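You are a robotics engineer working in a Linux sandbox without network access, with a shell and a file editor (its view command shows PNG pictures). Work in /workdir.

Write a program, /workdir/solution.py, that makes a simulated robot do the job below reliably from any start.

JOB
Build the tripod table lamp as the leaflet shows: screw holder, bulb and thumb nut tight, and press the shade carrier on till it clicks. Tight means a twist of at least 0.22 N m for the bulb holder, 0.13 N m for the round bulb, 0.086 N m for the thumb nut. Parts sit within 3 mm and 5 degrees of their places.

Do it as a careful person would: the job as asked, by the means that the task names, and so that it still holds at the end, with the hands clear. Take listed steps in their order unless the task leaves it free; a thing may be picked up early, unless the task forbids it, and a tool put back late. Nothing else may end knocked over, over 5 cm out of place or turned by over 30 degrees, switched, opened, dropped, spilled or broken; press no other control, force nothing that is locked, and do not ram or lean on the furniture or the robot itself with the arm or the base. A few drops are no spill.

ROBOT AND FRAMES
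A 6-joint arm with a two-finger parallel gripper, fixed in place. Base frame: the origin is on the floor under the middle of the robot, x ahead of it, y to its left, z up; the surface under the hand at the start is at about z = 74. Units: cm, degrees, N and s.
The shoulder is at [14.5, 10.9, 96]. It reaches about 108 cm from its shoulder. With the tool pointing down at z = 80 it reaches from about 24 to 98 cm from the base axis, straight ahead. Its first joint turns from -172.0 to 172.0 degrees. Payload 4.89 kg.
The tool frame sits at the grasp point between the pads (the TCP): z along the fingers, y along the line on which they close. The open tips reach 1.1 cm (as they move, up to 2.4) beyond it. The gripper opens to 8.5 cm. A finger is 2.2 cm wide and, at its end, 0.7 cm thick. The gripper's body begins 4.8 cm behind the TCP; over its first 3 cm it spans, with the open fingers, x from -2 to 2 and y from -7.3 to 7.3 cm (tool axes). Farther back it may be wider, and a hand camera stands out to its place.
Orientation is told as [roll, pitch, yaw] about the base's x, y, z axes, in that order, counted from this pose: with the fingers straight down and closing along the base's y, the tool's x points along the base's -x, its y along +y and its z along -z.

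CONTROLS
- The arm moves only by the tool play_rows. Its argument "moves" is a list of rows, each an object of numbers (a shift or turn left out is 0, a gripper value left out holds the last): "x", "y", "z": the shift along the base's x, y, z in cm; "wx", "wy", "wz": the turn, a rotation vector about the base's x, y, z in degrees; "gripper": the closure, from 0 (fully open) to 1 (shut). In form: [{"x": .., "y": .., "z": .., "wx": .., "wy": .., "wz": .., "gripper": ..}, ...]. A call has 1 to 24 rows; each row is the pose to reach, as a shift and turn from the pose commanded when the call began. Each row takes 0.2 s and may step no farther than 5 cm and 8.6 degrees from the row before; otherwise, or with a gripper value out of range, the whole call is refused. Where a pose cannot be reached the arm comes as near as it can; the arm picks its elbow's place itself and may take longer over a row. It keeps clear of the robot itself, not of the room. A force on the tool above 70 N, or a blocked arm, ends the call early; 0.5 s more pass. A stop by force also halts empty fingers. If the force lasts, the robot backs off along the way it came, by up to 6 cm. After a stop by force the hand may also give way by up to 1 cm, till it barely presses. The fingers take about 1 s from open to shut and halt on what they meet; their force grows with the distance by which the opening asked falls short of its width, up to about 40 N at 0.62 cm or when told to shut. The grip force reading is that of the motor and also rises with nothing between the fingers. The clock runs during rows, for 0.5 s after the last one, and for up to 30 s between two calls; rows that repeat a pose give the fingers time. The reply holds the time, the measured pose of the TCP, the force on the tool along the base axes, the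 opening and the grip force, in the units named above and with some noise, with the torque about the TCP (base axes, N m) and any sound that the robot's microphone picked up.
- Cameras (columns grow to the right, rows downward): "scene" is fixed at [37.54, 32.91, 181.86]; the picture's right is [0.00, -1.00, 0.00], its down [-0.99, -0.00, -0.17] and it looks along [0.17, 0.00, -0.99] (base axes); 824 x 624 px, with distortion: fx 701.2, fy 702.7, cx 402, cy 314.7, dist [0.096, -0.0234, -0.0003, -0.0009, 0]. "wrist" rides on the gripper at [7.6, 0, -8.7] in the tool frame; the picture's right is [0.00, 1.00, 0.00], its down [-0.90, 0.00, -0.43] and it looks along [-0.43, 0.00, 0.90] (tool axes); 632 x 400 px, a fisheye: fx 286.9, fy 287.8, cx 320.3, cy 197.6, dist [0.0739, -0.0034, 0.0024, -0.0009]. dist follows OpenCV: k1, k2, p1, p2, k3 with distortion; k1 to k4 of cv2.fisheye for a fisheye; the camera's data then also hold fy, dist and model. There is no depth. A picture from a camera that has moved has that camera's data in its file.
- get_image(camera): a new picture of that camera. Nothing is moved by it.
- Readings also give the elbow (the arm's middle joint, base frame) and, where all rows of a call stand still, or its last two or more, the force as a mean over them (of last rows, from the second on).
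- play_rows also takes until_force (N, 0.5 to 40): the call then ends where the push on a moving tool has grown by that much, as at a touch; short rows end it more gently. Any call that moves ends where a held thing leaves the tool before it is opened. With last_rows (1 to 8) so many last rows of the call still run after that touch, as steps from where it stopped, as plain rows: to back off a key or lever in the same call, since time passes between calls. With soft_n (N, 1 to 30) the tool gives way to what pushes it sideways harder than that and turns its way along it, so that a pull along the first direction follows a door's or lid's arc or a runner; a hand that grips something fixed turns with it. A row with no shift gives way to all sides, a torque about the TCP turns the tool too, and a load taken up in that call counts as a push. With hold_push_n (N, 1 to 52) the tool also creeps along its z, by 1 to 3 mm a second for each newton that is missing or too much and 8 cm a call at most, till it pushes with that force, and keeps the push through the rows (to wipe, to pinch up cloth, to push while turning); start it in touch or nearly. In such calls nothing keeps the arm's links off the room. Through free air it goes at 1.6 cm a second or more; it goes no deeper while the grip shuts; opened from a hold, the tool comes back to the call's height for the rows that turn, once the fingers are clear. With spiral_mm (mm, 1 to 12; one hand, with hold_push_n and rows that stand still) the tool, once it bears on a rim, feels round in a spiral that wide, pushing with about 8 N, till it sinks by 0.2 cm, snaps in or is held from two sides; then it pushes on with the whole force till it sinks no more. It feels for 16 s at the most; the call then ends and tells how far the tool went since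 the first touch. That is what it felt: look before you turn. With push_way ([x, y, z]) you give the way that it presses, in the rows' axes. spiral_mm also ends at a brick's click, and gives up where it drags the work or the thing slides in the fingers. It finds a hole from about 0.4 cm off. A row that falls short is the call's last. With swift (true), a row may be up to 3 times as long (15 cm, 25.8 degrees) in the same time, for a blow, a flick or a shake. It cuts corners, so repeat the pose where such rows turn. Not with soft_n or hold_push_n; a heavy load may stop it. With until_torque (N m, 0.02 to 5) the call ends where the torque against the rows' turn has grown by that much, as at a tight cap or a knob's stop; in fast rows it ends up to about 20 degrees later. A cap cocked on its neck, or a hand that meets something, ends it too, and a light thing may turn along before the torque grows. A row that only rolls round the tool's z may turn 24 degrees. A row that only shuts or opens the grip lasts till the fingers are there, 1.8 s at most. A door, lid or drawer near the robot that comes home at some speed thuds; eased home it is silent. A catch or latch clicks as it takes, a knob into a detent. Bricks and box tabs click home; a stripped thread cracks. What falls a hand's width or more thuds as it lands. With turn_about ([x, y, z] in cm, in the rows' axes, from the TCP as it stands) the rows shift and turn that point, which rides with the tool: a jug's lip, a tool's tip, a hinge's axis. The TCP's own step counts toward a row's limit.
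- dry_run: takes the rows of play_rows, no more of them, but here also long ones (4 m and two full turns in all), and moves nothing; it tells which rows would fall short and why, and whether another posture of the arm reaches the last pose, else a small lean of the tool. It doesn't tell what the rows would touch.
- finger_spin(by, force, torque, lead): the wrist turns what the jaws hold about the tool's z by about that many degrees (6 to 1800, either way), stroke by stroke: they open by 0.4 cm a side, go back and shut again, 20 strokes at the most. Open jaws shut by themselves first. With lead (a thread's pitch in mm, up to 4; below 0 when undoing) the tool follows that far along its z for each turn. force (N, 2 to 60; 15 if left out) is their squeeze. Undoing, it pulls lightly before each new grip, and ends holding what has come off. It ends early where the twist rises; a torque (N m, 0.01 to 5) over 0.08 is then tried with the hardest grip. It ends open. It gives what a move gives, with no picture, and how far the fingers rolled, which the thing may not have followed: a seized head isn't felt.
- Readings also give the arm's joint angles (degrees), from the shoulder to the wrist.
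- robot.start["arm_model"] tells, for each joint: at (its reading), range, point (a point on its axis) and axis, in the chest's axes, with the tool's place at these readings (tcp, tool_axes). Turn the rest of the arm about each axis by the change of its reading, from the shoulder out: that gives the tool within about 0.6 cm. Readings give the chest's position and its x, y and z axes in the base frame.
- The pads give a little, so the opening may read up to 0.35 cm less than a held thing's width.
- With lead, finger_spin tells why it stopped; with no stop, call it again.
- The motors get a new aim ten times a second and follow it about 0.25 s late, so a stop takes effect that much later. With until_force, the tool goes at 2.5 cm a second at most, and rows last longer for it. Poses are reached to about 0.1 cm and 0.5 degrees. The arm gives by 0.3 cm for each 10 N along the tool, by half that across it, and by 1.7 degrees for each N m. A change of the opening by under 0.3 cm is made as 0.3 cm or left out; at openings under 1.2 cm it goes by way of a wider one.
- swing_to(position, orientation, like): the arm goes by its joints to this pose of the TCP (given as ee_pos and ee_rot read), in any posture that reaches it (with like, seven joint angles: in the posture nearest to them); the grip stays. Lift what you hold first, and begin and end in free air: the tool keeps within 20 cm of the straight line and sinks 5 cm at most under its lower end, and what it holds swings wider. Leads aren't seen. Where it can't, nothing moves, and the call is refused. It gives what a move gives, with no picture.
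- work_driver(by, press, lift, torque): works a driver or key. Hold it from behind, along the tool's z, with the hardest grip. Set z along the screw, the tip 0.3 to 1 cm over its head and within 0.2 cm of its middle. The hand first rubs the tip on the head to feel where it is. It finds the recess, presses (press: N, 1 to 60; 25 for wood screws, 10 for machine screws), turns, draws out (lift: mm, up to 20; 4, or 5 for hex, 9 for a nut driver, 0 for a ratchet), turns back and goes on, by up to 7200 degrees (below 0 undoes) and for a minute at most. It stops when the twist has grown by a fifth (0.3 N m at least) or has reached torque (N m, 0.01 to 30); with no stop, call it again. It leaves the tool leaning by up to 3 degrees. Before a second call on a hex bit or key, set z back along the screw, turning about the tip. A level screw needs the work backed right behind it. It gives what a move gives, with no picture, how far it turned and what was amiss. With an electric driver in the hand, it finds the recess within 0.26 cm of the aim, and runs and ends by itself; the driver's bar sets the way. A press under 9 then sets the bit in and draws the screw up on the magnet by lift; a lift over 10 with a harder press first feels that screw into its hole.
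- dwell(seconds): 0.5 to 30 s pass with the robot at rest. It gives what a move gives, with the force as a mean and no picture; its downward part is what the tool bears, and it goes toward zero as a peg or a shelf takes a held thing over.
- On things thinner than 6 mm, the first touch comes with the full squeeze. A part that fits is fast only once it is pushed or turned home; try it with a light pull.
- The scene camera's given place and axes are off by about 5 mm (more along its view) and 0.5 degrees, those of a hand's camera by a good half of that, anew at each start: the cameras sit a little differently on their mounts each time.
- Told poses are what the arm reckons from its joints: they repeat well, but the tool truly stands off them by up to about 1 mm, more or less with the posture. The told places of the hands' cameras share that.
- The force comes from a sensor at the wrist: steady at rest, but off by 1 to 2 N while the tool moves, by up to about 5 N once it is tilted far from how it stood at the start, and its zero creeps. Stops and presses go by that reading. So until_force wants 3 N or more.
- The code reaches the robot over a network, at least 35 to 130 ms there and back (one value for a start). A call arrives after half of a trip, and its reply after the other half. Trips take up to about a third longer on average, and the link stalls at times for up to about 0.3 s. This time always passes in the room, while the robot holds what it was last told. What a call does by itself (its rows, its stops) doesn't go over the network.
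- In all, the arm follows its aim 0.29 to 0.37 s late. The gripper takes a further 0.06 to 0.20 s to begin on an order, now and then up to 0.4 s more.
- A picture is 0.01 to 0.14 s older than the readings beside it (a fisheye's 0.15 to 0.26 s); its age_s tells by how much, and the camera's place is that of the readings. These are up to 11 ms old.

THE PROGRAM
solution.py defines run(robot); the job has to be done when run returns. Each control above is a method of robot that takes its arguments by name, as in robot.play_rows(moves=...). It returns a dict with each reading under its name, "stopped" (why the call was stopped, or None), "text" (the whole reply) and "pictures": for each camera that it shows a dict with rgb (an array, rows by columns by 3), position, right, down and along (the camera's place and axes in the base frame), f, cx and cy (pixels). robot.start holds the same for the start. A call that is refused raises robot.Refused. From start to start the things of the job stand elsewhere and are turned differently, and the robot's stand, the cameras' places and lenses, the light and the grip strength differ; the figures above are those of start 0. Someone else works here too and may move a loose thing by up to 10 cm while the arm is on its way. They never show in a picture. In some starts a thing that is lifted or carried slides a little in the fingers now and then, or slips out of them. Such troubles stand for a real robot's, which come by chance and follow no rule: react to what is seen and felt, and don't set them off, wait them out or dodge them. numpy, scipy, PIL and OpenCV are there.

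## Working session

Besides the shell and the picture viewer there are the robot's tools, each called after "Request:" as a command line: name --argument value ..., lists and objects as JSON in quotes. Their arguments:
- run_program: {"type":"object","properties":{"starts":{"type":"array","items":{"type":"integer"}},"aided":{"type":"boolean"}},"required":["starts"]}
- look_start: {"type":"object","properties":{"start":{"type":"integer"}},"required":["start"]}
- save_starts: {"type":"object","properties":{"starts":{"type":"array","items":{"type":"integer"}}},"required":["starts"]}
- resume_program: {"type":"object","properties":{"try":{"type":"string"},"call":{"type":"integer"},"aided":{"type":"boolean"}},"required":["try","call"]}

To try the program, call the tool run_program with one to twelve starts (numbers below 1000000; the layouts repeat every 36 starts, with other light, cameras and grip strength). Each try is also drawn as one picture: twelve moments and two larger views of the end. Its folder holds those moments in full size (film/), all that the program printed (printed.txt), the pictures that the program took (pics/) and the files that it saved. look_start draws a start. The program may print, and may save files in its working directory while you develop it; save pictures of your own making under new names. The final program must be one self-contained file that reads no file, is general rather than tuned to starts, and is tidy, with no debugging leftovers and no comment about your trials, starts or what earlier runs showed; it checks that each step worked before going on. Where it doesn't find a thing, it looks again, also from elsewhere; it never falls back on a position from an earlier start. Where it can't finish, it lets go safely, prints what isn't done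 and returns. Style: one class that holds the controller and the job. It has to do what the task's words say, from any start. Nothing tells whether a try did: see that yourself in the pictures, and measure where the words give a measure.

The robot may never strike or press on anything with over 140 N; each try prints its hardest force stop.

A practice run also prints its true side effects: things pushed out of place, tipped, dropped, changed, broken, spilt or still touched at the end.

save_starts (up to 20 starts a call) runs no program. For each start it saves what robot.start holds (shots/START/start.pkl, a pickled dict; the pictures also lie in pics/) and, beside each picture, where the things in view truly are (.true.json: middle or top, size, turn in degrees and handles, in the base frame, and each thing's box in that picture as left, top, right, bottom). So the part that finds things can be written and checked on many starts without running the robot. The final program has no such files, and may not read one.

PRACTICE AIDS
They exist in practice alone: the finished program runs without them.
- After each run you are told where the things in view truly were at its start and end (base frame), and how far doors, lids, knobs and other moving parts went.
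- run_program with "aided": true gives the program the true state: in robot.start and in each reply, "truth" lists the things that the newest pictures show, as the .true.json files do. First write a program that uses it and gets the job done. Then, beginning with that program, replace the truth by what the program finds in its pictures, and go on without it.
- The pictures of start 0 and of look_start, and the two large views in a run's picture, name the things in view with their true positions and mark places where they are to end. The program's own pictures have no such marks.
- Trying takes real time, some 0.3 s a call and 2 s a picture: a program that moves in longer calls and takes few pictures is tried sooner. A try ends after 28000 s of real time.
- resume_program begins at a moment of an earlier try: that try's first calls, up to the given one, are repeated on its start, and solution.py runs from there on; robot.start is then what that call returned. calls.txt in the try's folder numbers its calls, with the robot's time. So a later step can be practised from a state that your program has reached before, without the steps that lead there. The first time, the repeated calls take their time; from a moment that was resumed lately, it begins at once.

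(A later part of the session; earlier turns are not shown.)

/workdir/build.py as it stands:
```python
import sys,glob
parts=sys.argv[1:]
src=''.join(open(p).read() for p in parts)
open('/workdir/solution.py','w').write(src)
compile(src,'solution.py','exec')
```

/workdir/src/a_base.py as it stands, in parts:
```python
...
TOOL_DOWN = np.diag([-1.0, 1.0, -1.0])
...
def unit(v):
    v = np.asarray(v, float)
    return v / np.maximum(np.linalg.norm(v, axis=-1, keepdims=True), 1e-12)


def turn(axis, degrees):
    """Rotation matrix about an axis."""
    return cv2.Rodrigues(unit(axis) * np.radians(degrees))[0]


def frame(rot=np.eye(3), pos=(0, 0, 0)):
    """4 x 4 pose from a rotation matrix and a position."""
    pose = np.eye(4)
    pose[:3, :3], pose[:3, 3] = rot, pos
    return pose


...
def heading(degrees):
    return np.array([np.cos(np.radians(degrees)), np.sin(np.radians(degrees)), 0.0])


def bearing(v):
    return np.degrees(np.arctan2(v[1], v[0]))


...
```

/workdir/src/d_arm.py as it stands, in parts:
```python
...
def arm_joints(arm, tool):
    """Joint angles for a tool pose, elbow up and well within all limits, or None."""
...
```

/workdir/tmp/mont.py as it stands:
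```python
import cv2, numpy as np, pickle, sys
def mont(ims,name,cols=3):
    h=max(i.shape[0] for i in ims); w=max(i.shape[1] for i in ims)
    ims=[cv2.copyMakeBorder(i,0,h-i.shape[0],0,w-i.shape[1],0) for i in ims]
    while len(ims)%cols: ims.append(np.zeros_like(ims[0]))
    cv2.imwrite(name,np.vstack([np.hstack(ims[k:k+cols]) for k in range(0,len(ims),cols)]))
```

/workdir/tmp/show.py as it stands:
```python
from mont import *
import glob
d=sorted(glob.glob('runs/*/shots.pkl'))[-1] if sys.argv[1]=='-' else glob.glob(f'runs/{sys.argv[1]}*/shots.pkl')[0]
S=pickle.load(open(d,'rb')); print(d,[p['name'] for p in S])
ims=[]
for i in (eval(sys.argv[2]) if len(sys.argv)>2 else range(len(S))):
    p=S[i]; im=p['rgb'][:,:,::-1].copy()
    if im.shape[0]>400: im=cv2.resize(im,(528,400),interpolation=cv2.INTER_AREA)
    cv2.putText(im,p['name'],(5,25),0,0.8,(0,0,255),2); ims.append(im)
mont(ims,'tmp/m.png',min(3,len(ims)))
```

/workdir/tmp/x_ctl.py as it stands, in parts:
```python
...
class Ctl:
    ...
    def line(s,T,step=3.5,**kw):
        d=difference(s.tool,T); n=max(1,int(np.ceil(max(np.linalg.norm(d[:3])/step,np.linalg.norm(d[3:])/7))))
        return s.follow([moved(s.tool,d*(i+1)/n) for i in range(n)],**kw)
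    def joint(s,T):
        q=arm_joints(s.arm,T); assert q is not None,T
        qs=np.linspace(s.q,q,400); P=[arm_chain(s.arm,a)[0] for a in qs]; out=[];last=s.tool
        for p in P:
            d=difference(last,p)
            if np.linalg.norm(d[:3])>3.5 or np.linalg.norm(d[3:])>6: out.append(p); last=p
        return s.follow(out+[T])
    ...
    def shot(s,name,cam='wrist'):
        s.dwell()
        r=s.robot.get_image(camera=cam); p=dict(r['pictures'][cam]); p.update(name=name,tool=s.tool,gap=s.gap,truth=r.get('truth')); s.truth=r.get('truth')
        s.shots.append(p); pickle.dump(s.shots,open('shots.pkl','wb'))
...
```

Request:
resume_program --try "021_start0" --call 603 --aided true

```text
start 0: the program ran to its end; ended at 1289 s after 69 calls; force stops 0; side effects: none; picture: runs/022_start0/film.png
truly, at the start (base frame, cm): lamp foot middle [66.3, 32.4, 82.1], turned -66.0 degrees; lamp leg middle [68.3, 17.3, 74.7], turned -88.0 degrees; lamp leg middle [66.9, 6.8, 74.7], turned -90.0 degrees; lamp leg middle [69.1, -4.3, 74.7], turned -98.0 degrees; lamp hub middle [48.6, 31.4, 75.0], turned -42.0 degrees; drum shade middle [77.4, 56.0, 79.3], turned 176.0 degrees; bulb holder middle [41.1, 11.6, 75.8], turned 0.0 degrees; round bulb middle [50.6, 6.4, 75.5], turned 42.0 degrees; shade carrier middle [49.5, 47.7, 75.8], turned 8.0 degrees; thumb nut middle [61.6, 61.4, 75.2], turned 57.0 degrees; block letter middle [53.0, -12.5, 77.4], turned -90.0 degrees; block letter middle [53.0, -20.5, 77.4], turned -90.0 degrees; bulb stand middle [56.0, -4.5, 75.0], turned -90.0 degrees; block letter middle [62.0, -12.5, 77.4], turned -90.0 degrees; block letter middle [53.0, -28.5, 77.4], turned -90.0 degrees; block letter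 middle [62.0, -20.5, 77.4], turned -90.0 degrees
truly, at the end (base frame, cm): lamp foot middle [60.3, 31.2, 82.1], turned 174.0 degrees; lamp leg middle [57.2, 29.9, 81.6], turned 24.0 degrees; lamp leg middle [60.8, 34.5, 81.6], turned -96.0 degrees; lamp hub middle [60.2, 31.1, 88.0], turned -44.0 degrees; drum shade middle [60.3, 31.1, 95.3], turned 106.0 degrees; bulb holder middle [60.3, 31.2, 90.8], turned -25.0 degrees; round bulb middle [60.3, 31.2, 94.4], turned 158.0 degrees; shade carrier middle [60.3, 31.2, 95.4], turned 38.0 degrees; thumb nut middle [60.3, 31.2, 101.8], turned 137.0 degrees; lamp leaflet middle [89.6, 16.3, 87.3], turned -91.0 degrees

13.0 0.19 [-0.1, -0.6, -0.4] None [('ade', 169.0), ('der', -21.0), ('ier', 100.0), ('nut', -152.0)]
9.9 0.17 [0.0, -0.5, -0.5] None [('ade', 167.0), ('der', -21.0), ('ier', 98.0), ('nut', -155.0)]
7.1 0.17 [0.0, -0.8, -0.5] None [('ade', 164.0), ('der', -21.0), ('ier', 95.0), ('nut', -158.0)]
4.1 0.16 [0.1, -0.5, -1.0] None [('ade', 162.0), ('der', -21.0), ('ier', 93.0), ('nut', -161.0)]
1.0 0.19 [-0.5, -0.2, -0.2] None [('ade', 159.0), ('der', -22.0), ('ier', 90.0), ('nut', -164.0)]
-1.9 0.19 [0.3, -1.0, -0.3] None [('ade', 157.0), ('der', -22.0), ('ier', 88.0), ('nut', -167.0)]
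-5.2 0.2 [-0.5, 0.0, 0.1] None [('ade', 154.0), ('der', -22.0), ('ier', 85.0), ('nut', -170.0)]
-8.0 0.16 [0.5, -0.3, -0.5] None [('ade', 152.0), ('der', -22.0), ('ier', 83.0), ('nut', -173.0)]
-11.0 0.18 [0.1, -0.7, 0.0] None [('ade', 149.0), ('der', -22.0), ('ier', 80.0), ('nut', -176.0)]
-14.0 0.19 [-0.5, -1.0, 0.1] None [('ade', 146.0), ('der', -23.0), ('ier', 77.0), ('nut', -179.0)]
-17.2 0.17 [-0.3, -1.0, 0.1] None [('ade', 144.0), ('der', -23.0), ('ier', 75.0), ('nut', 178.0)]
-19.9 0.21 [-0.1, -0.2, -0.3] None [('ade', 141.0), ('der', -23.0), ('ier', 72.0), ('nut', 175.0)]
-22.8 0.18 [0.5, -1.1, 0.3] None [('ade', 139.0), ('der', -23.0), ('ier', 70.0), ('nut', 173.0)]
-26.1 0.19 [0.0, -1.0, 0.2] None [('ade', 136.0), ('der', -23.0), ('ier', 67.0), ('nut', 169.0)]
-28.8 0.18 [0.4, -0.9, -0.2] None [('ade', 133.0), ('der', -23.0), ('ier', 65.0), ('nut', 167.0)]
-32.1 0.18 [-0.3, -0.2, -0.5] None [('ade', 130.0), ('der', -23.0), ('ier', 62.0), ('nut', 163.0)]
-34.8 0.2 [0.4, -0.7, -0.9] None [('ade', 128.0), ('der', -24.0), ('ier', 59.0), ('nut', 161.0)]
-38.0 0.21 [0.0, -0.8, -0.8] None [('ade', 125.0), ('der', -24.0), ('ier', 56.0), ('nut', 158.0)]
-41.0 0.2 [-0.1, -0.8, -0.5] None [('ade', 123.0), ('der', -24.0), ('ier', 54.0), ('nut', 155.0)]
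-44.1 0.2 [-0.7, -1.1, 0.0] None [('ade', 120.0), ('der', -24.0), ('ier', 51.0), ('nut', 152.0)]
-47.0 0.21 [-0.5, -0.6, -0.6] None [('ade', 117.0), ('der', -24.0), ('ier', 48.0), ('nut', 149.0)]
-50.1 0.2 [-0.1, -0.1, 0.2] None [('ade', 114.0), ('der', -24.0), ('ier', 45.0), ('nut', 146.0)]
-52.9 0.19 [0.3, -1.1, -0.1] None [('ade', 112.0), ('der', -24.0), ('ier', 43.0), ('nut', 143.0)]
-55.9 0.22 [0.0, -0.6, 0.1] None [('ade', 109.0), ('der', -25.0), ('ier', 40.0), ('nut', 140.0)]
-59.1 0.21 [0.5, -1.1, -0.1] None [('ade', 106.0), ('der', -25.0), ('ier', 37.0), ('nut', 137.0)]
    [([60.3, 31.2, 101.8], 137.0, 0, [100.6, 103.0])]
```

```bash
cd /workdir
python3 tmp/lay.py
```

```text
lamp foot 36 [52.6 12.4 15.  15.  16.2  0.  74. ] [90.9 81.6 15.  15.  16.2  0.  74. ]
lamp leg 108 [ 61.9 -12.6   5.3   1.5  13.2  90.   74. ] [92.3 63.3  5.3  1.5 13.2 90.  74. ]
lamp hub 36 [44.8 -0.4  5.7  5.7  2.   0.  74. ] [97.3 78.2  5.7  5.7  2.   0.  74. ]
drum shade 36 [80.4 28.3 17.7 17.7 10.6  0.  74. ] [102.   86.1  17.7  17.7  10.6   0.   74. ]
bulb holder 36 [38.2 -9.8  5.6  5.6  3.6  0.  74. ] [98.4 68.2  5.6  5.6  3.6  0.  74. ]
round bulb 36 [ 40.4 -15.8   3.8   3.8   6.7   0.   72.3] [107.8  70.3   3.8   3.8   6.7  74.   74.4]
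shade carrier 36 [50.8 18.6  5.6  5.5 12.   0.  70.9] [ 98.1  89.7   5.6   5.5  12.  101.   74. ]
thumb nut 36 [49.1 26.4  2.7  2.7  2.4  0.  74. ] [93.9 92.   2.7  2.7  2.4  0.  74. ]
block letter 76 [ 53.5 -36.    4.4   1.8   6.9   0.   74. ] [87.4 38.7  4.4  1.8  6.9  0.  74. ]
bulb stand 18 [ 56.2 -14.5   4.8   4.8   2.    0.   74. ] [77.4 45.4  4.8  4.8  2.   0.  74. ]
```

View /workdir/tmp/m.png

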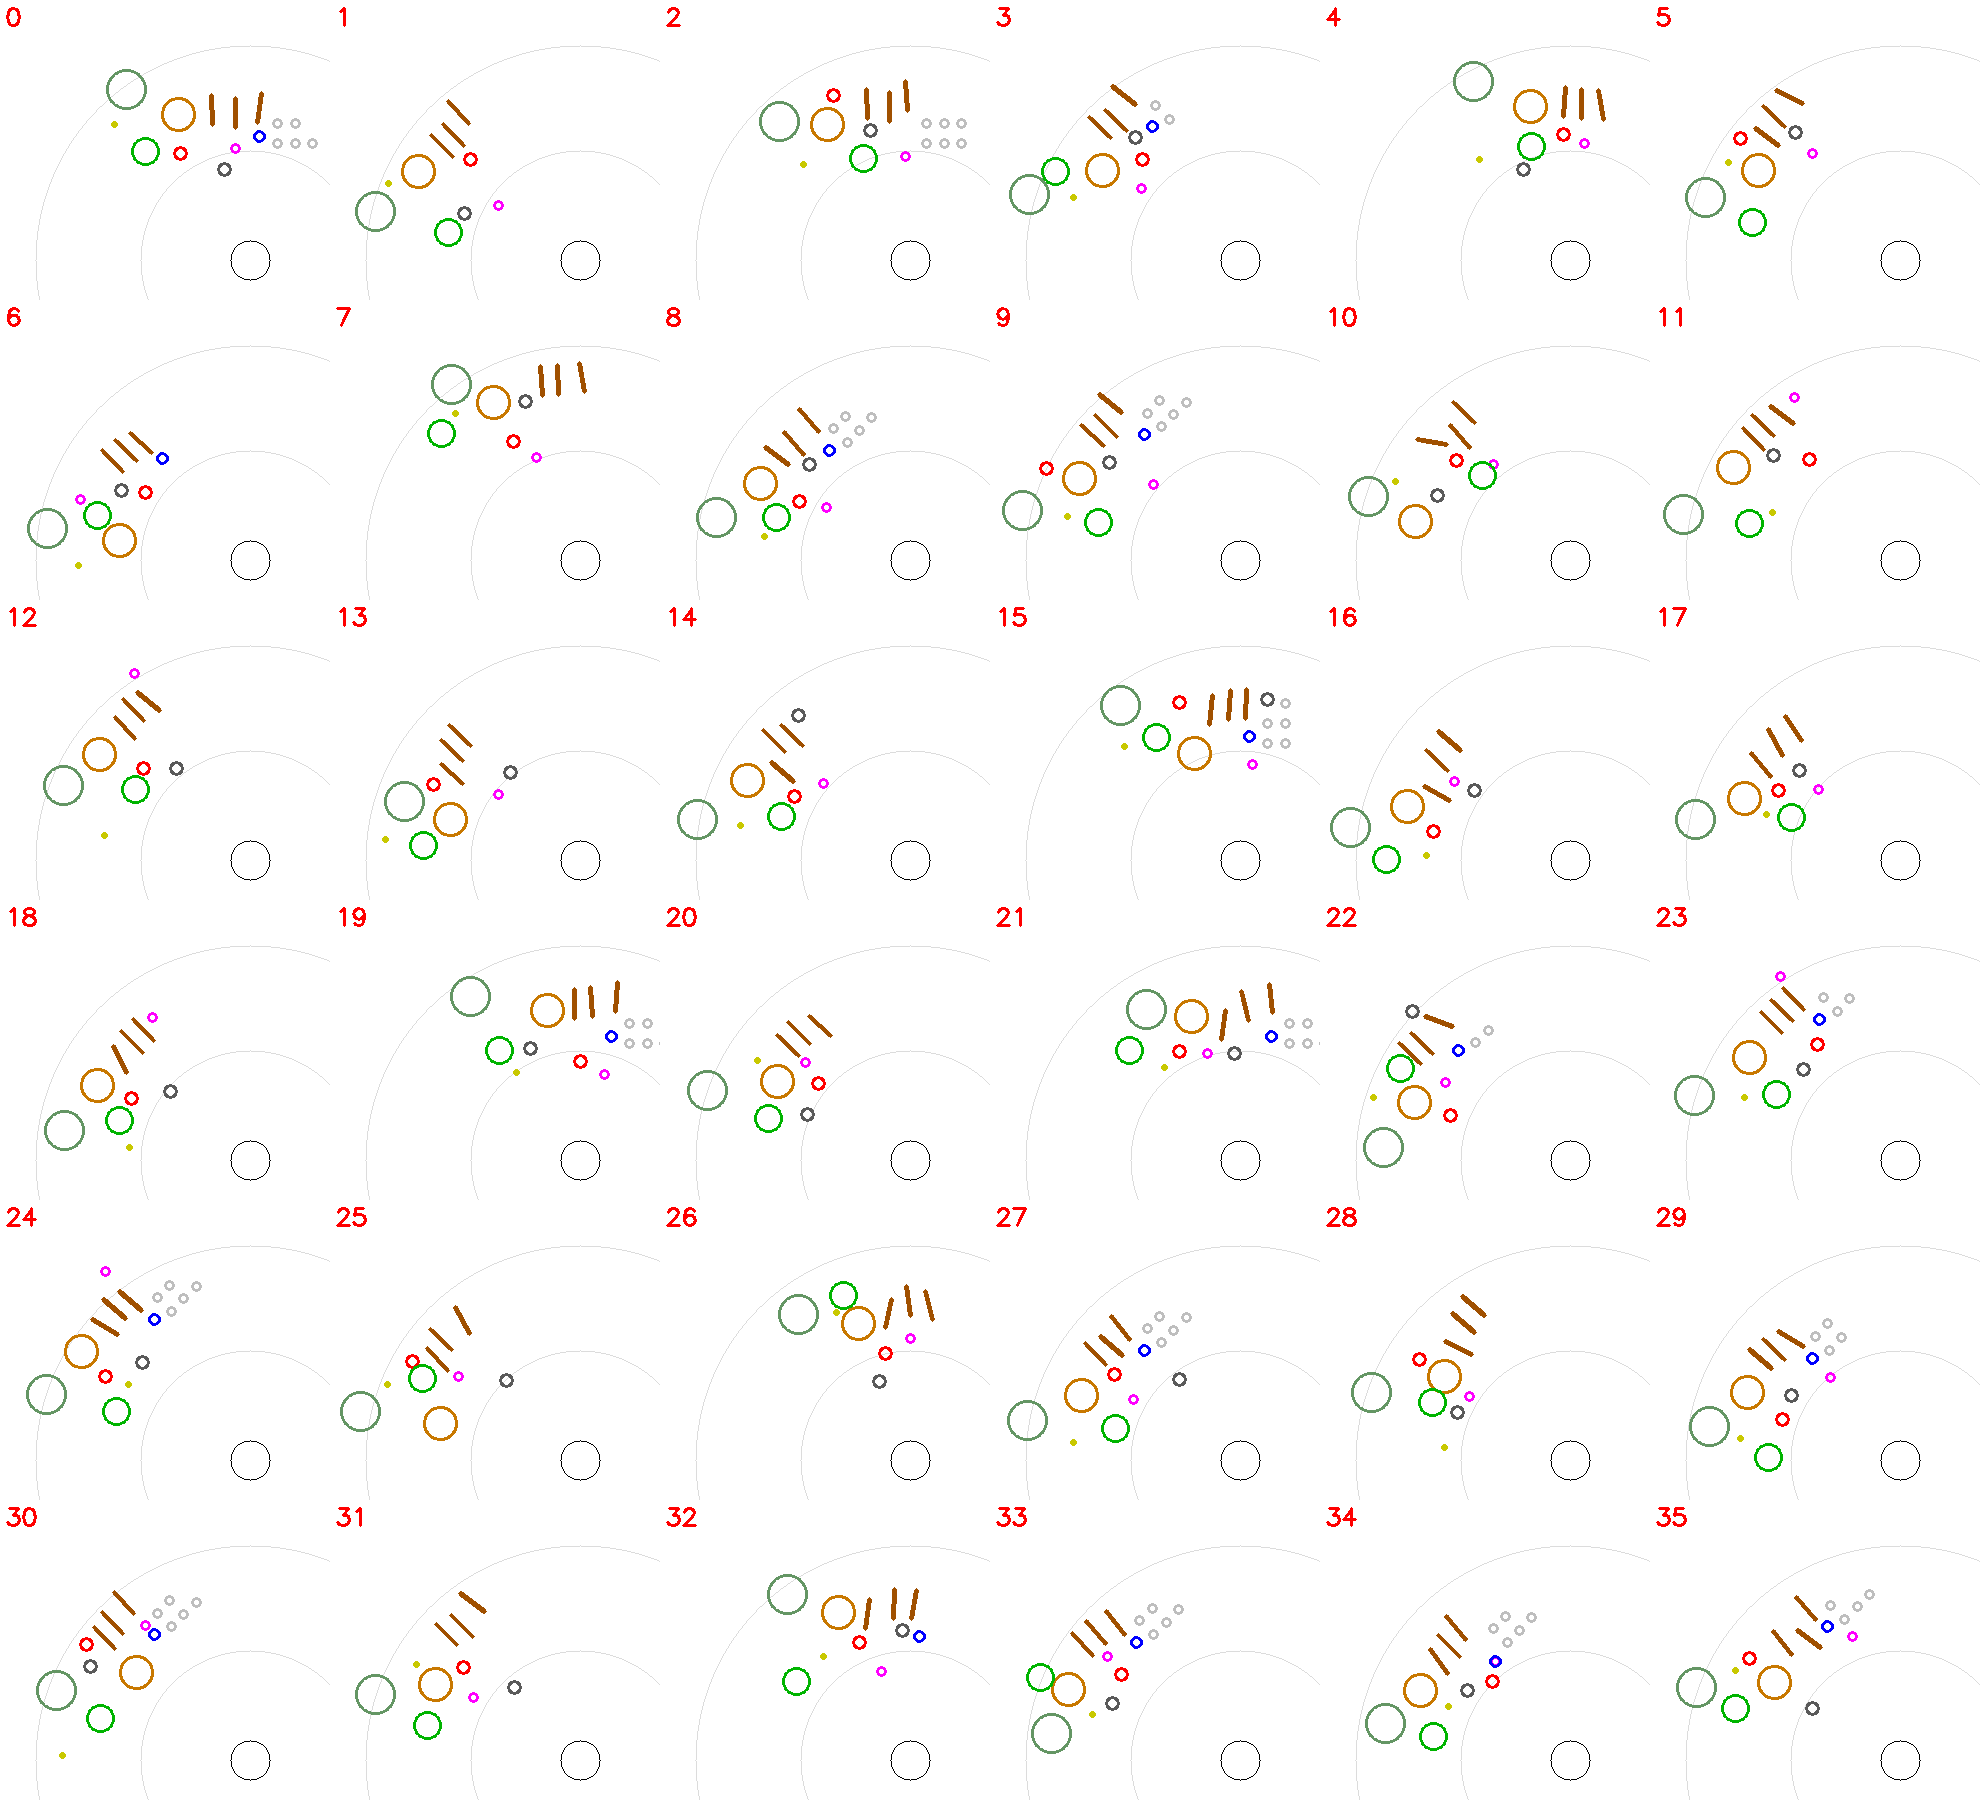

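```bash
cd /workdir && python3 - <<'E'
import sys; sys.path.insert(0,'tmp')
from mont import *
for i in range(36):
    s=pickle.load(open(f'shots/{i}/start.pkl','rb'))
    print(i,s['ee_pos'],s['ee_rot'],s['joint angles'][0], end=' | ' if i%2==0 else '\n')
mont([cv2.resize(cv2.imread(f'shots/{i}/pics/000_scene.png'),(618,468)) for i in (1,4,5,7,12,24)],'tmp/m.png',3)
E
```

```text
0 [42.84, -11.75, 104.88] [0.0, 0.0, 0.0] -38.0 | 1 [8.84, 52.71, 103.15] [0.0, -0.1, 0.0] 72.3
2 [57.76, -17.28, 107.49] [0.0, 0.0, 0.1] -32.7 | 3 [36.37, 39.67, 104.56] [0.0, 0.0, 0.0] 37.0
4 [32.25, 28.68, 107.16] [0.0, -0.5, 0.3] 27.5 | 5 [25.18, 52.4, 108.88] [0.1, 0.0, 0.0] 56.0
6 [15.65, 55.57, 101.67] [0.0, 0.0, 0.0] 66.4 | 7 [30.82, 55.55, 108.29] [0.0, -0.1, 0.0] 53.2
8 [43.04, 35.8, 104.71] [0.0, 0.1, 0.0] 28.9 | 9 [54.61, 28.14, 102.95] [0.0, 0.0, 0.1] 16.2
10 [7.07, 56.04, 104.99] [0.0, 0.0, 0.0] 75.1 | 11 [-1.43, 59.73, 104.99] [0.0, 0.0, -0.1] 84.2
12 [13.63, 48.5, 100.83] [-0.1, 0.0, 0.0] 65.2 | 13 [5.25, 50.9, 104.14] [-0.1, 0.0, 0.0] 75.6
14 [10.96, 62.47, 107.61] [0.0, 0.0, 0.0] 73.1 | 15 [55.77, -5.88, 105.26] [0.0, -0.1, -0.1] -22.3
16 [10.59, 49.67, 107.56] [0.1, -0.1, -0.1] 69.2 | 17 [-7.94, 58.26, 103.16] [0.0, 0.0, 0.0] 90.5
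18 [-5.72, 48.76, 105.21] [0.1, 0.0, 0.0] 88.0 | 19 [43.02, -27.48, 105.71] [0.1, 0.0, 0.1] -53.5
20 [-11.81, 58.92, 108.76] [0.1, -0.1, 0.1] 94.3 | 21 [51.0, -14.53, 102.7] [0.0, -0.1, 0.1] -34.4
22 [27.17, 40.94, 107.73] [-0.1, 0.0, 0.0] 45.8 | 23 [46.73, 40.02, 106.09] [0.0, 0.0, 0.0] 30.9
24 [48.97, 37.62, 100.25] [0.0, 0.0, 0.0] 27.7 | 25 [-5.68, 49.49, 102.65] [0.1, -0.1, 0.0] 88.0
26 [27.02, 40.93, 105.69] [0.0, 0.0, 0.0] 45.9 | 27 [35.02, 26.38, 105.97] [0.0, 0.0, 0.0] 22.3
28 [11.45, 57.22, 107.3] [0.0, 0.0, 0.0] 71.1 | 29 [35.97, 49.66, 109.39] [0.0, 0.0, 0.0] 45.5
30 [37.89, 40.33, 102.28] [0.0, 0.0, 0.0] 36.6 | 31 [-6.48, 58.76, 107.55] [0.1, 0.1, 0.1] 89.1
32 [45.14, 26.26, 100.86] [0.0, -0.1, 0.0] 17.3 | 33 [43.05, 24.26, 109.43] [0.0, -0.1, 0.1] 15.6
34 [39.71, 19.33, 105.97] [0.0, -0.1, 0.0] 9.7 | 35 [40.33, 20.72, 104.23] [0.0, 0.0, 0.0] 11.6
```

View /workdir/tmp/m.png

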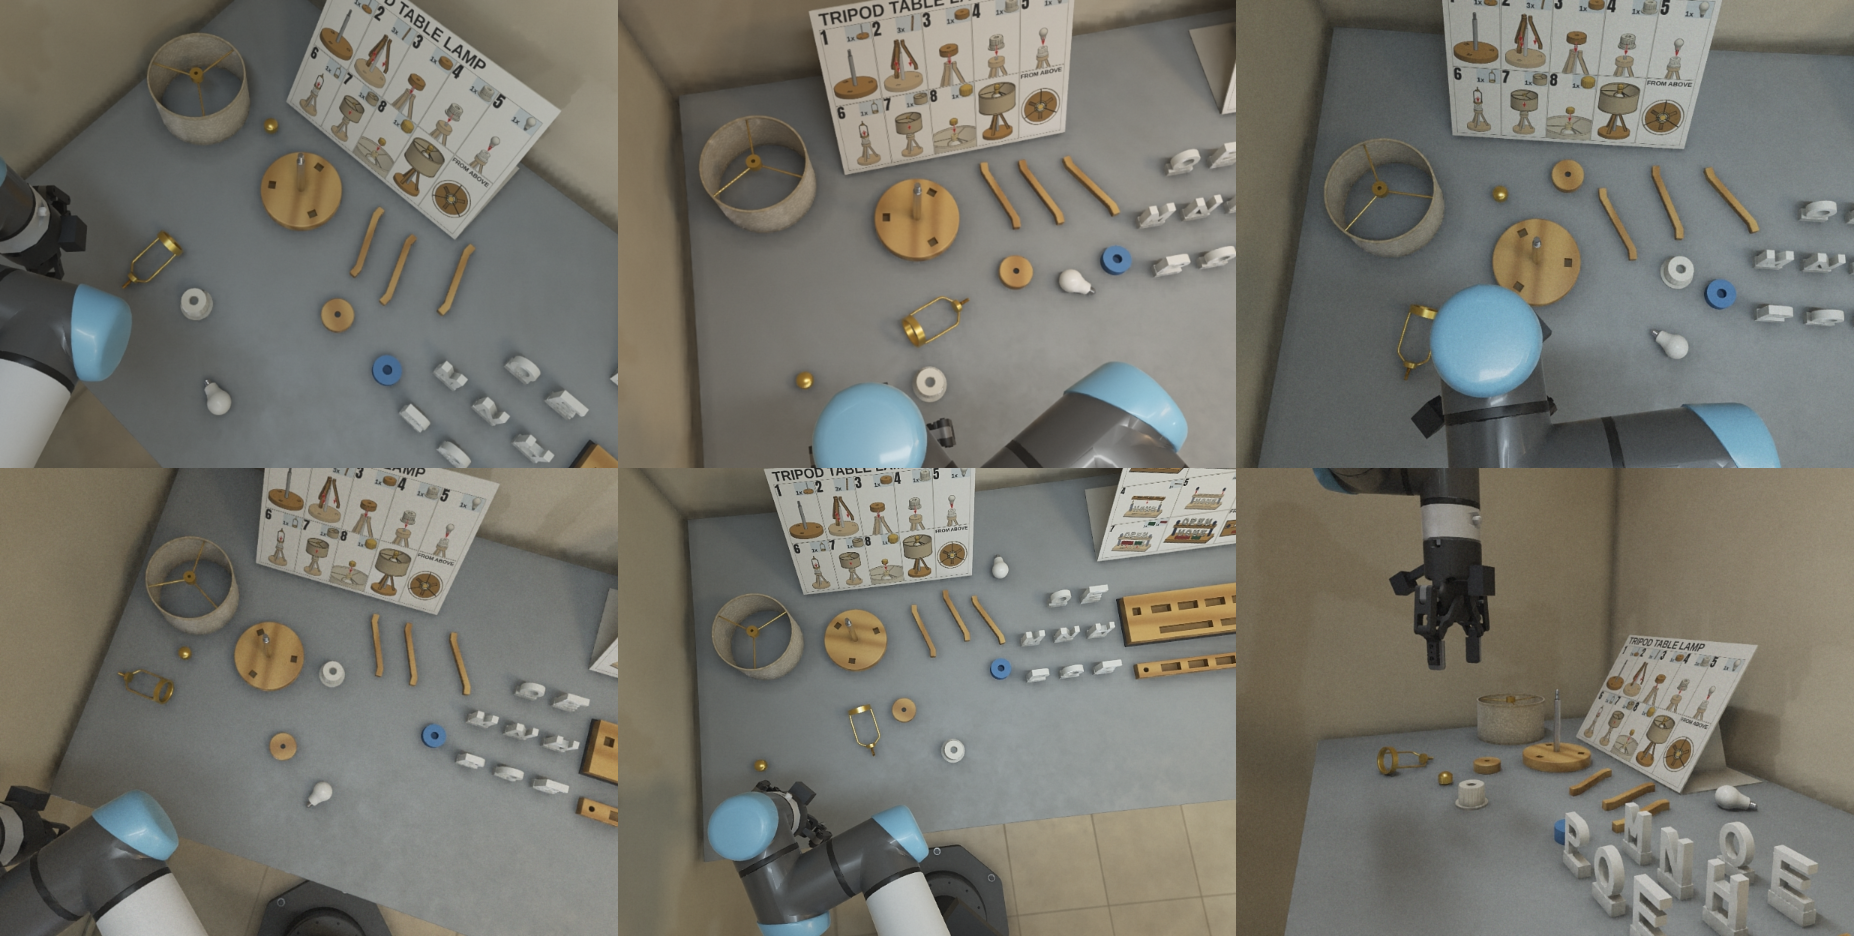

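```bash
cd /workdir && cat > tmp/x1.py <<'E'
import sys
def run(robot):
    c=Ctl(robot)
    foot=[t for t in robot.start['truth'] if t['name']=='lamp foot'][0]['centre']; fb=bearing(foot)
    def pose(b,r,z,tilt,roll): return frame(turn(Z,b)@turn(Y,-tilt)@turn(Z,roll)@TOOL_DOWN,heading(b)*r+Z*z+X*6)
    b0=bearing(c.tool[:3,3]-X*6)
    c.line(frame(c.tool[:3,:3],heading(b0)*42+Z*115+X*6))
    ring=[0,38,76]
    for b in ring if b0<38 else ring[::-1]:
        c.joint(pose(b,42,115,25,0)); c.shot('a%d'%b)
    for b,roll in ((fb+12,0),(fb-12,0),(fb-36,0)):
        c.joint(pose(b,60,110,18,roll)); c.shot('b')
    F=np.array([*foot[:2],77.0])
    for roll,tilt,side in ((0,5,0),(85,15,0),(-85,15,0),(150,35,0),(0,25,0)):
        R=turn(Z,fb)@turn(Y,-tilt)@turn(Z,roll)@TOOL_DOWN
        look=R@unit([-.25,0,.97]); cam=F-look*(27 if tilt!=25 else 22)
        T=frame(R,cam-R@[7.6,0,-8.7])
        if T[2,3]<94 and tilt!=25: T[2,3]=94
        if tilt==25: T[:3,3]+=[0,0,4]
        if arm_joints(c.arm,T) is None or (tilt==25 and T[2,3]<88): print('skip',roll,tilt); continue
        c.joint(T); c.shot('f%d'%roll)
E
python3 build.py src/a_base.py src/d_arm.py tmp/x_ctl.py tmp/x1.py
```

```text
(no output)
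```

Request:
run_program --starts '[0,4,12]' --aided true

```text
start 0: the program ran to its end; ended at 61 s after 37 calls; force stops 0; side effects: none; picture: runs/023_start0/film.png
truly, at the start (base frame, cm): lamp foot middle [66.3, 32.4, 82.1], turned -66.0 degrees; lamp leg middle [68.3, 17.3, 74.7], turned -88.0 degrees; lamp leg middle [66.9, 6.8, 74.7], turned -90.0 degrees; lamp leg middle [69.1, -4.3, 74.7], turned -98.0 degrees; lamp hub middle [48.6, 31.4, 75.0], turned -42.0 degrees; drum shade middle [77.4, 56.0, 79.3], turned 176.0 degrees; bulb holder middle [41.1, 11.6, 75.8], turned 0.0 degrees; round bulb middle [50.6, 6.4, 75.5], turned 42.0 degrees; shade carrier middle [49.5, 47.7, 75.8], turned 8.0 degrees; thumb nut middle [61.6, 61.4, 75.2], turned 57.0 degrees; block letter middle [53.0, -12.5, 77.4], turned -90.0 degrees; block letter middle [53.0, -20.5, 77.4], turned -90.0 degrees; bulb stand middle [56.0, -4.5, 75.0], turned -90.0 degrees; block letter middle [62.0, -12.5, 77.4], turned -90.0 degrees; block letter middle [53.0, -28.5, 77.4], turned -90.0 degrees; block letter middle [62.0, -20.5, 77.4], turned -90.0 degrees
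truly, at the end (base frame, cm): lamp foot middle [66.3, 32.4, 82.1], turned -66.0 degrees; lamp leg middle [68.3, 17.3, 74.7], turned -88.0 degrees; lamp leg middle [66.9, 6.8, 74.7], turned -90.0 degrees; lamp leg middle [69.1, -4.3, 74.7], turned -98.0 degrees; lamp hub middle [48.6, 31.4, 75.0], turned -42.0 degrees; drum shade middle [77.4, 56.0, 79.3], turned 176.0 degrees; bulb holder middle [41.1, 11.6, 75.8], turned 0.0 degrees; shade carrier middle [49.5, 47.7, 75.8], turned 8.0 degrees; thumb nut middle [61.6, 61.4, 75.2], turned 57.0 degrees; lamp leaflet middle [89.6, 16.3, 87.3], turned -91.0 degrees

start 4: the program ran to its end; ended at 60 s after 37 calls; force stops 0; side effects: none; picture: runs/023_start4/film.png
truly, at the start (base frame, cm): lamp foot middle [69.7, 18.1, 82.1], turned 170.0 degrees; lamp leg middle [71.7, 2.4, 74.7], turned -94.0 degrees; lamp leg middle [71.0, -5.0, 74.7], turned -90.0 degrees; lamp leg middle [70.5, -14.1, 74.7], turned -82.0 degrees; lamp hub middle [57.0, 3.1, 75.0], turned 169.0 degrees; drum shade middle [81.2, 43.7, 79.3], turned -87.0 degrees; bulb holder middle [41.3, 21.3, 75.8], turned 67.0 degrees; round bulb middle [52.9, -6.8, 75.5], turned -166.0 degrees; shade carrier middle [51.7, 17.4, 75.8], turned 20.0 degrees; thumb nut middle [45.5, 41.0, 75.2], turned -126.0 degrees
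truly, at the end (base frame, cm): lamp foot middle [69.7, 18.1, 82.1], turned 170.0 degrees; lamp leg middle [71.7, 2.4, 74.7], turned -94.0 degrees; lamp leg middle [71.0, -5.0, 74.7], turned -90.0 degrees; lamp leg middle [70.5, -14.1, 74.7], turned -82.0 degrees; lamp hub middle [57.0, 3.1, 75.0], turned 169.0 degrees; drum shade middle [81.2, 43.7, 79.3], turned -87.0 degrees; bulb holder middle [41.3, 21.3, 75.8], turned 67.0 degrees; round bulb middle [52.9, -6.8, 75.5], turned -166.0 degrees; shade carrier middle [51.7, 17.4, 75.8], turned 20.0 degrees; thumb nut middle [45.5, 41.0, 75.2], turned -126.0 degrees; lamp leaflet middle [91.1, 8.8, 87.3], turned -88.0 degrees; block letter middle [62.0, -22.5, 77.4], turned -90.0 degrees; block letter middle [53.0, -22.5, 77.4], turned -90.0 degrees

start 12: the program ran to its end; ended at 56 s after 37 calls; force stops 0; side effects: none; picture: runs/023_start12/film.png
truly, at the start (base frame, cm): lamp foot middle [47.9, 68.3, 82.1], turned -59.0 degrees; lamp leg middle [60.0, 56.9, 74.7], turned -49.0 degrees; lamp leg middle [68.1, 53.0, 74.7], turned -46.0 degrees; lamp leg middle [72.0, 46.2, 74.7], turned -39.0 degrees; lamp hub middle [41.7, 48.4, 75.0], turned 103.0 degrees; drum shade middle [33.8, 84.8, 79.3], turned 133.0 degrees; bulb holder middle [41.4, 33.4, 75.8], turned 175.0 degrees; round bulb middle [84.6, 52.4, 75.5], turned 1.0 degrees; shade carrier middle [32.2, 52.1, 75.8], turned -34.0 degrees; thumb nut middle [11.1, 66.3, 75.2], turned 132.0 degrees
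truly, at the end (base frame, cm): lamp foot middle [47.9, 68.3, 82.1], turned -59.0 degrees; lamp leg middle [60.0, 56.9, 74.7], turned -49.0 degrees; lamp leg middle [68.1, 53.0, 74.7], turned -46.0 degrees; lamp leg middle [72.0, 46.2, 74.7], turned -39.0 degrees; lamp hub middle [41.7, 48.4, 75.0], turned 103.0 degrees; drum shade middle [33.8, 84.8, 79.3], turned 133.0 degrees; round bulb middle [84.6, 52.4, 75.5], turned 1.0 degrees; shade carrier middle [32.2, 52.1, 75.8], turned -34.0 degrees; thumb nut middle [11.1, 66.3, 75.2], turned 132.0 degrees; lamp leaflet middle [70.7, 78.0, 87.3], turned -45.0 degrees; bulb stand middle [64.0, 36.4, 75.0], turned -45.0 degrees; block letter middle [73.9, 35.0, 77.4], turned -45.0 degrees
```

```bash
cd /workdir && python3 tmp/show.py - 
```

```text
runs/023_start4/shots.pkl ['a76', 'a38', 'a0', 'b', 'b', 'b', 'f0', 'f85', 'f-85', 'f150', 'f0']
```

View /workdir/tmp/m.png

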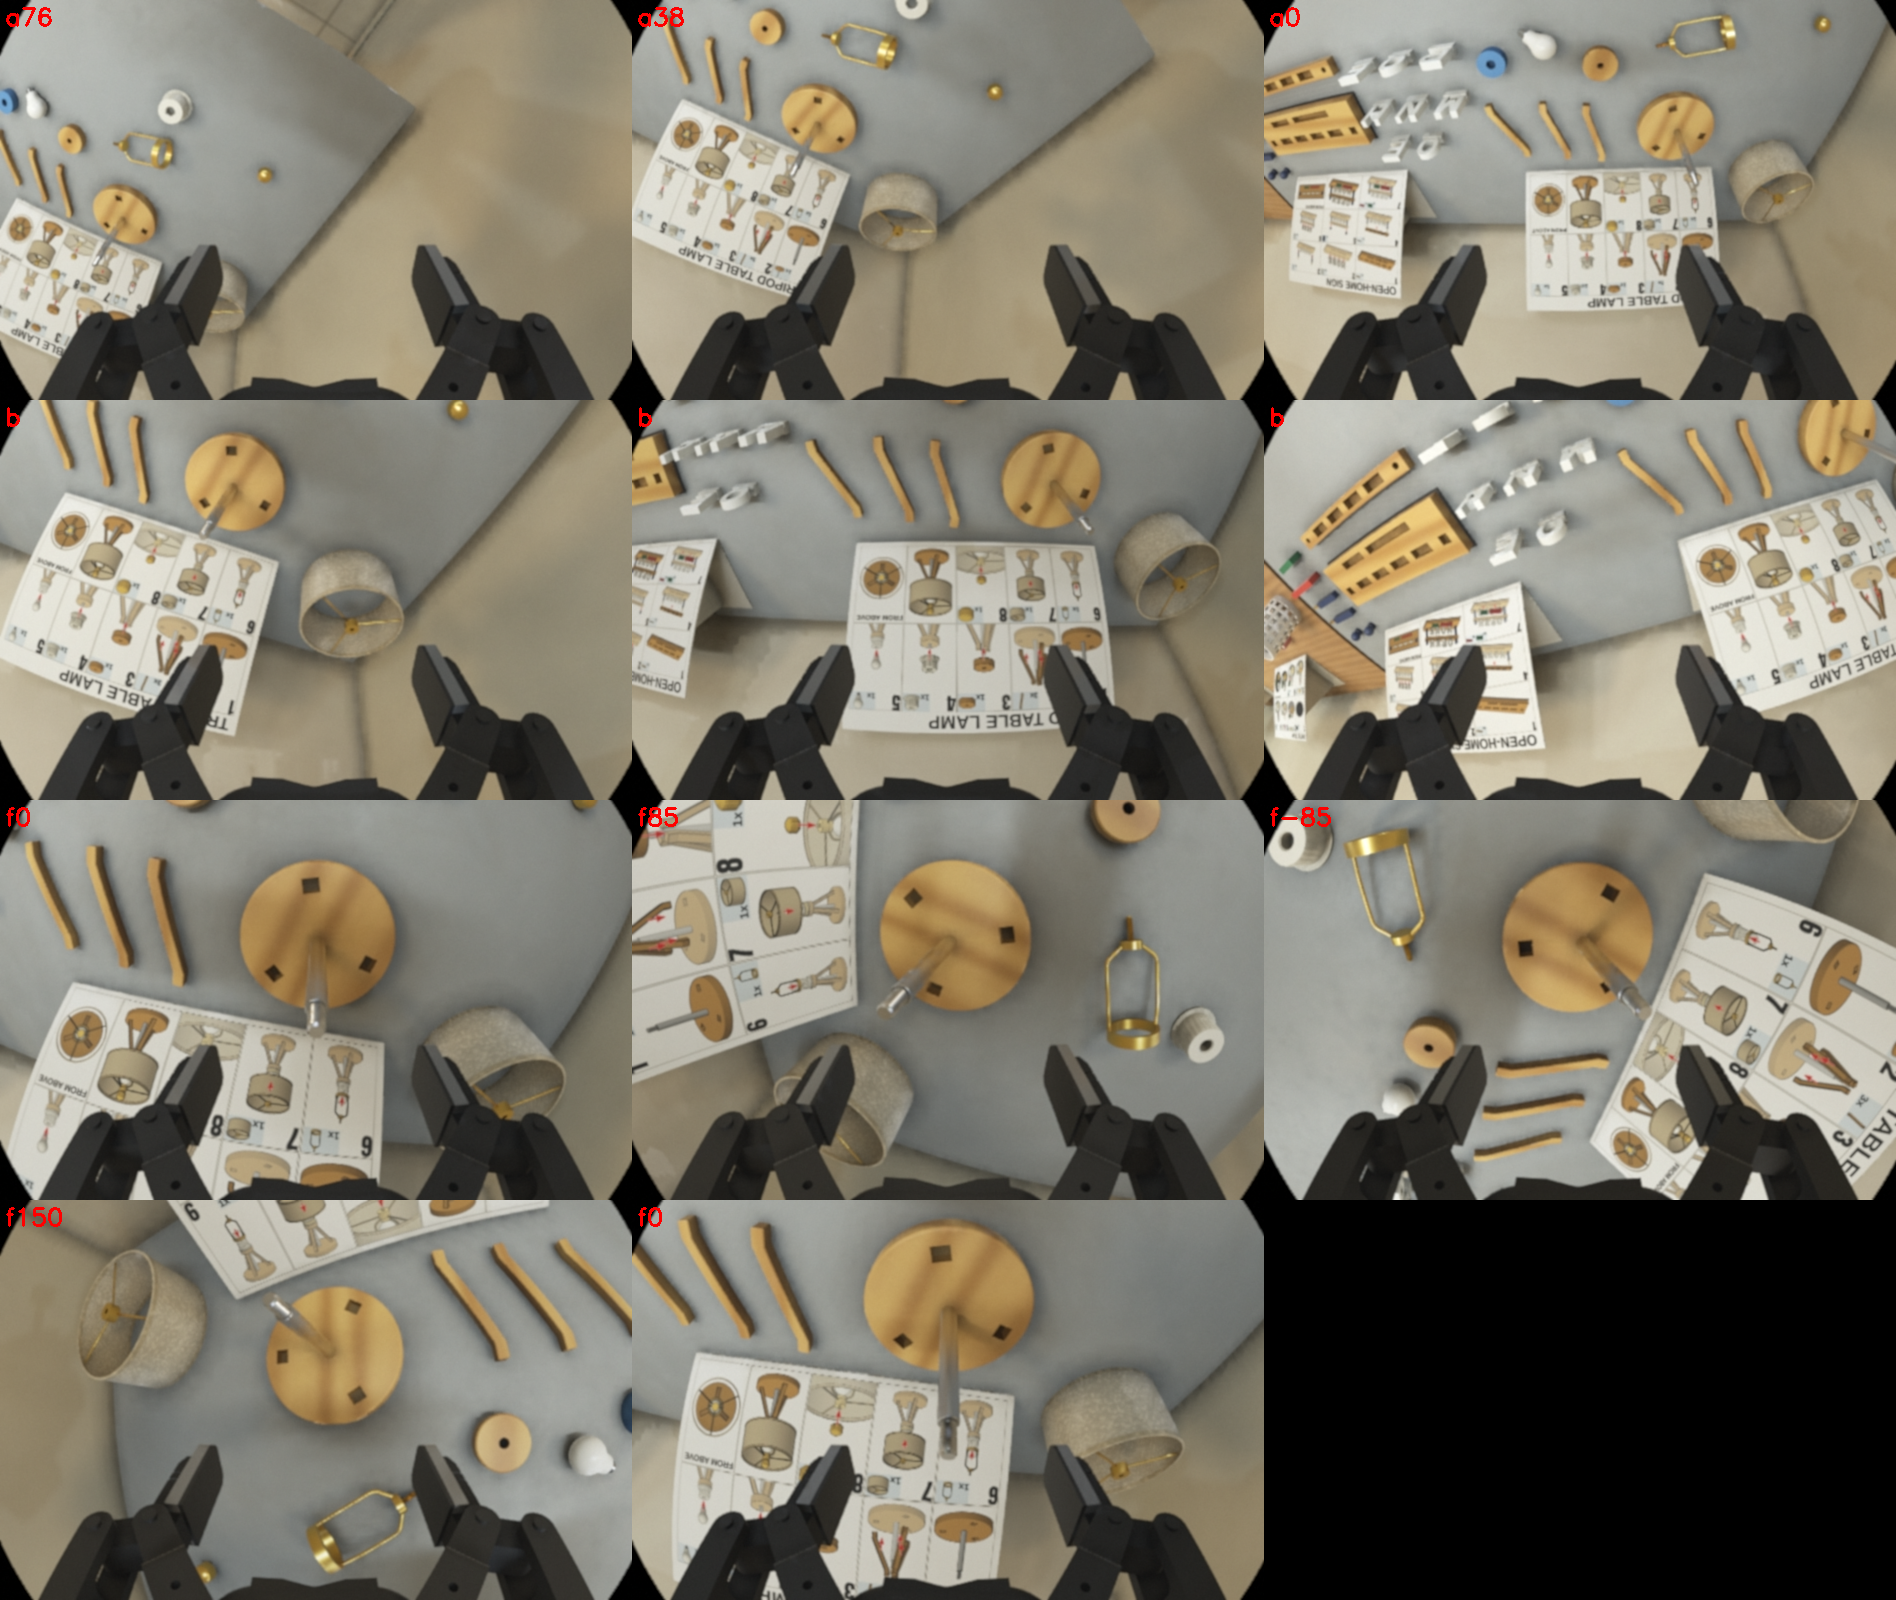

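```bash
cd /workdir && sed -i 's/ring=\[0,38,76\]/ring=[0,35,70]/; s/pose(b,42,115,25,0)/pose(b,38,115,17,0)/; s/heading(b0)\*42/heading(b0)*38/; s/pose(b,60,110,18,roll)/pose(b,57,110,12,roll)/' tmp/x1.py && python3 build.py src/a_base.py src/d_arm.py tmp/x_ctl.py tmp/x1.py
```

```text
(no output)
```

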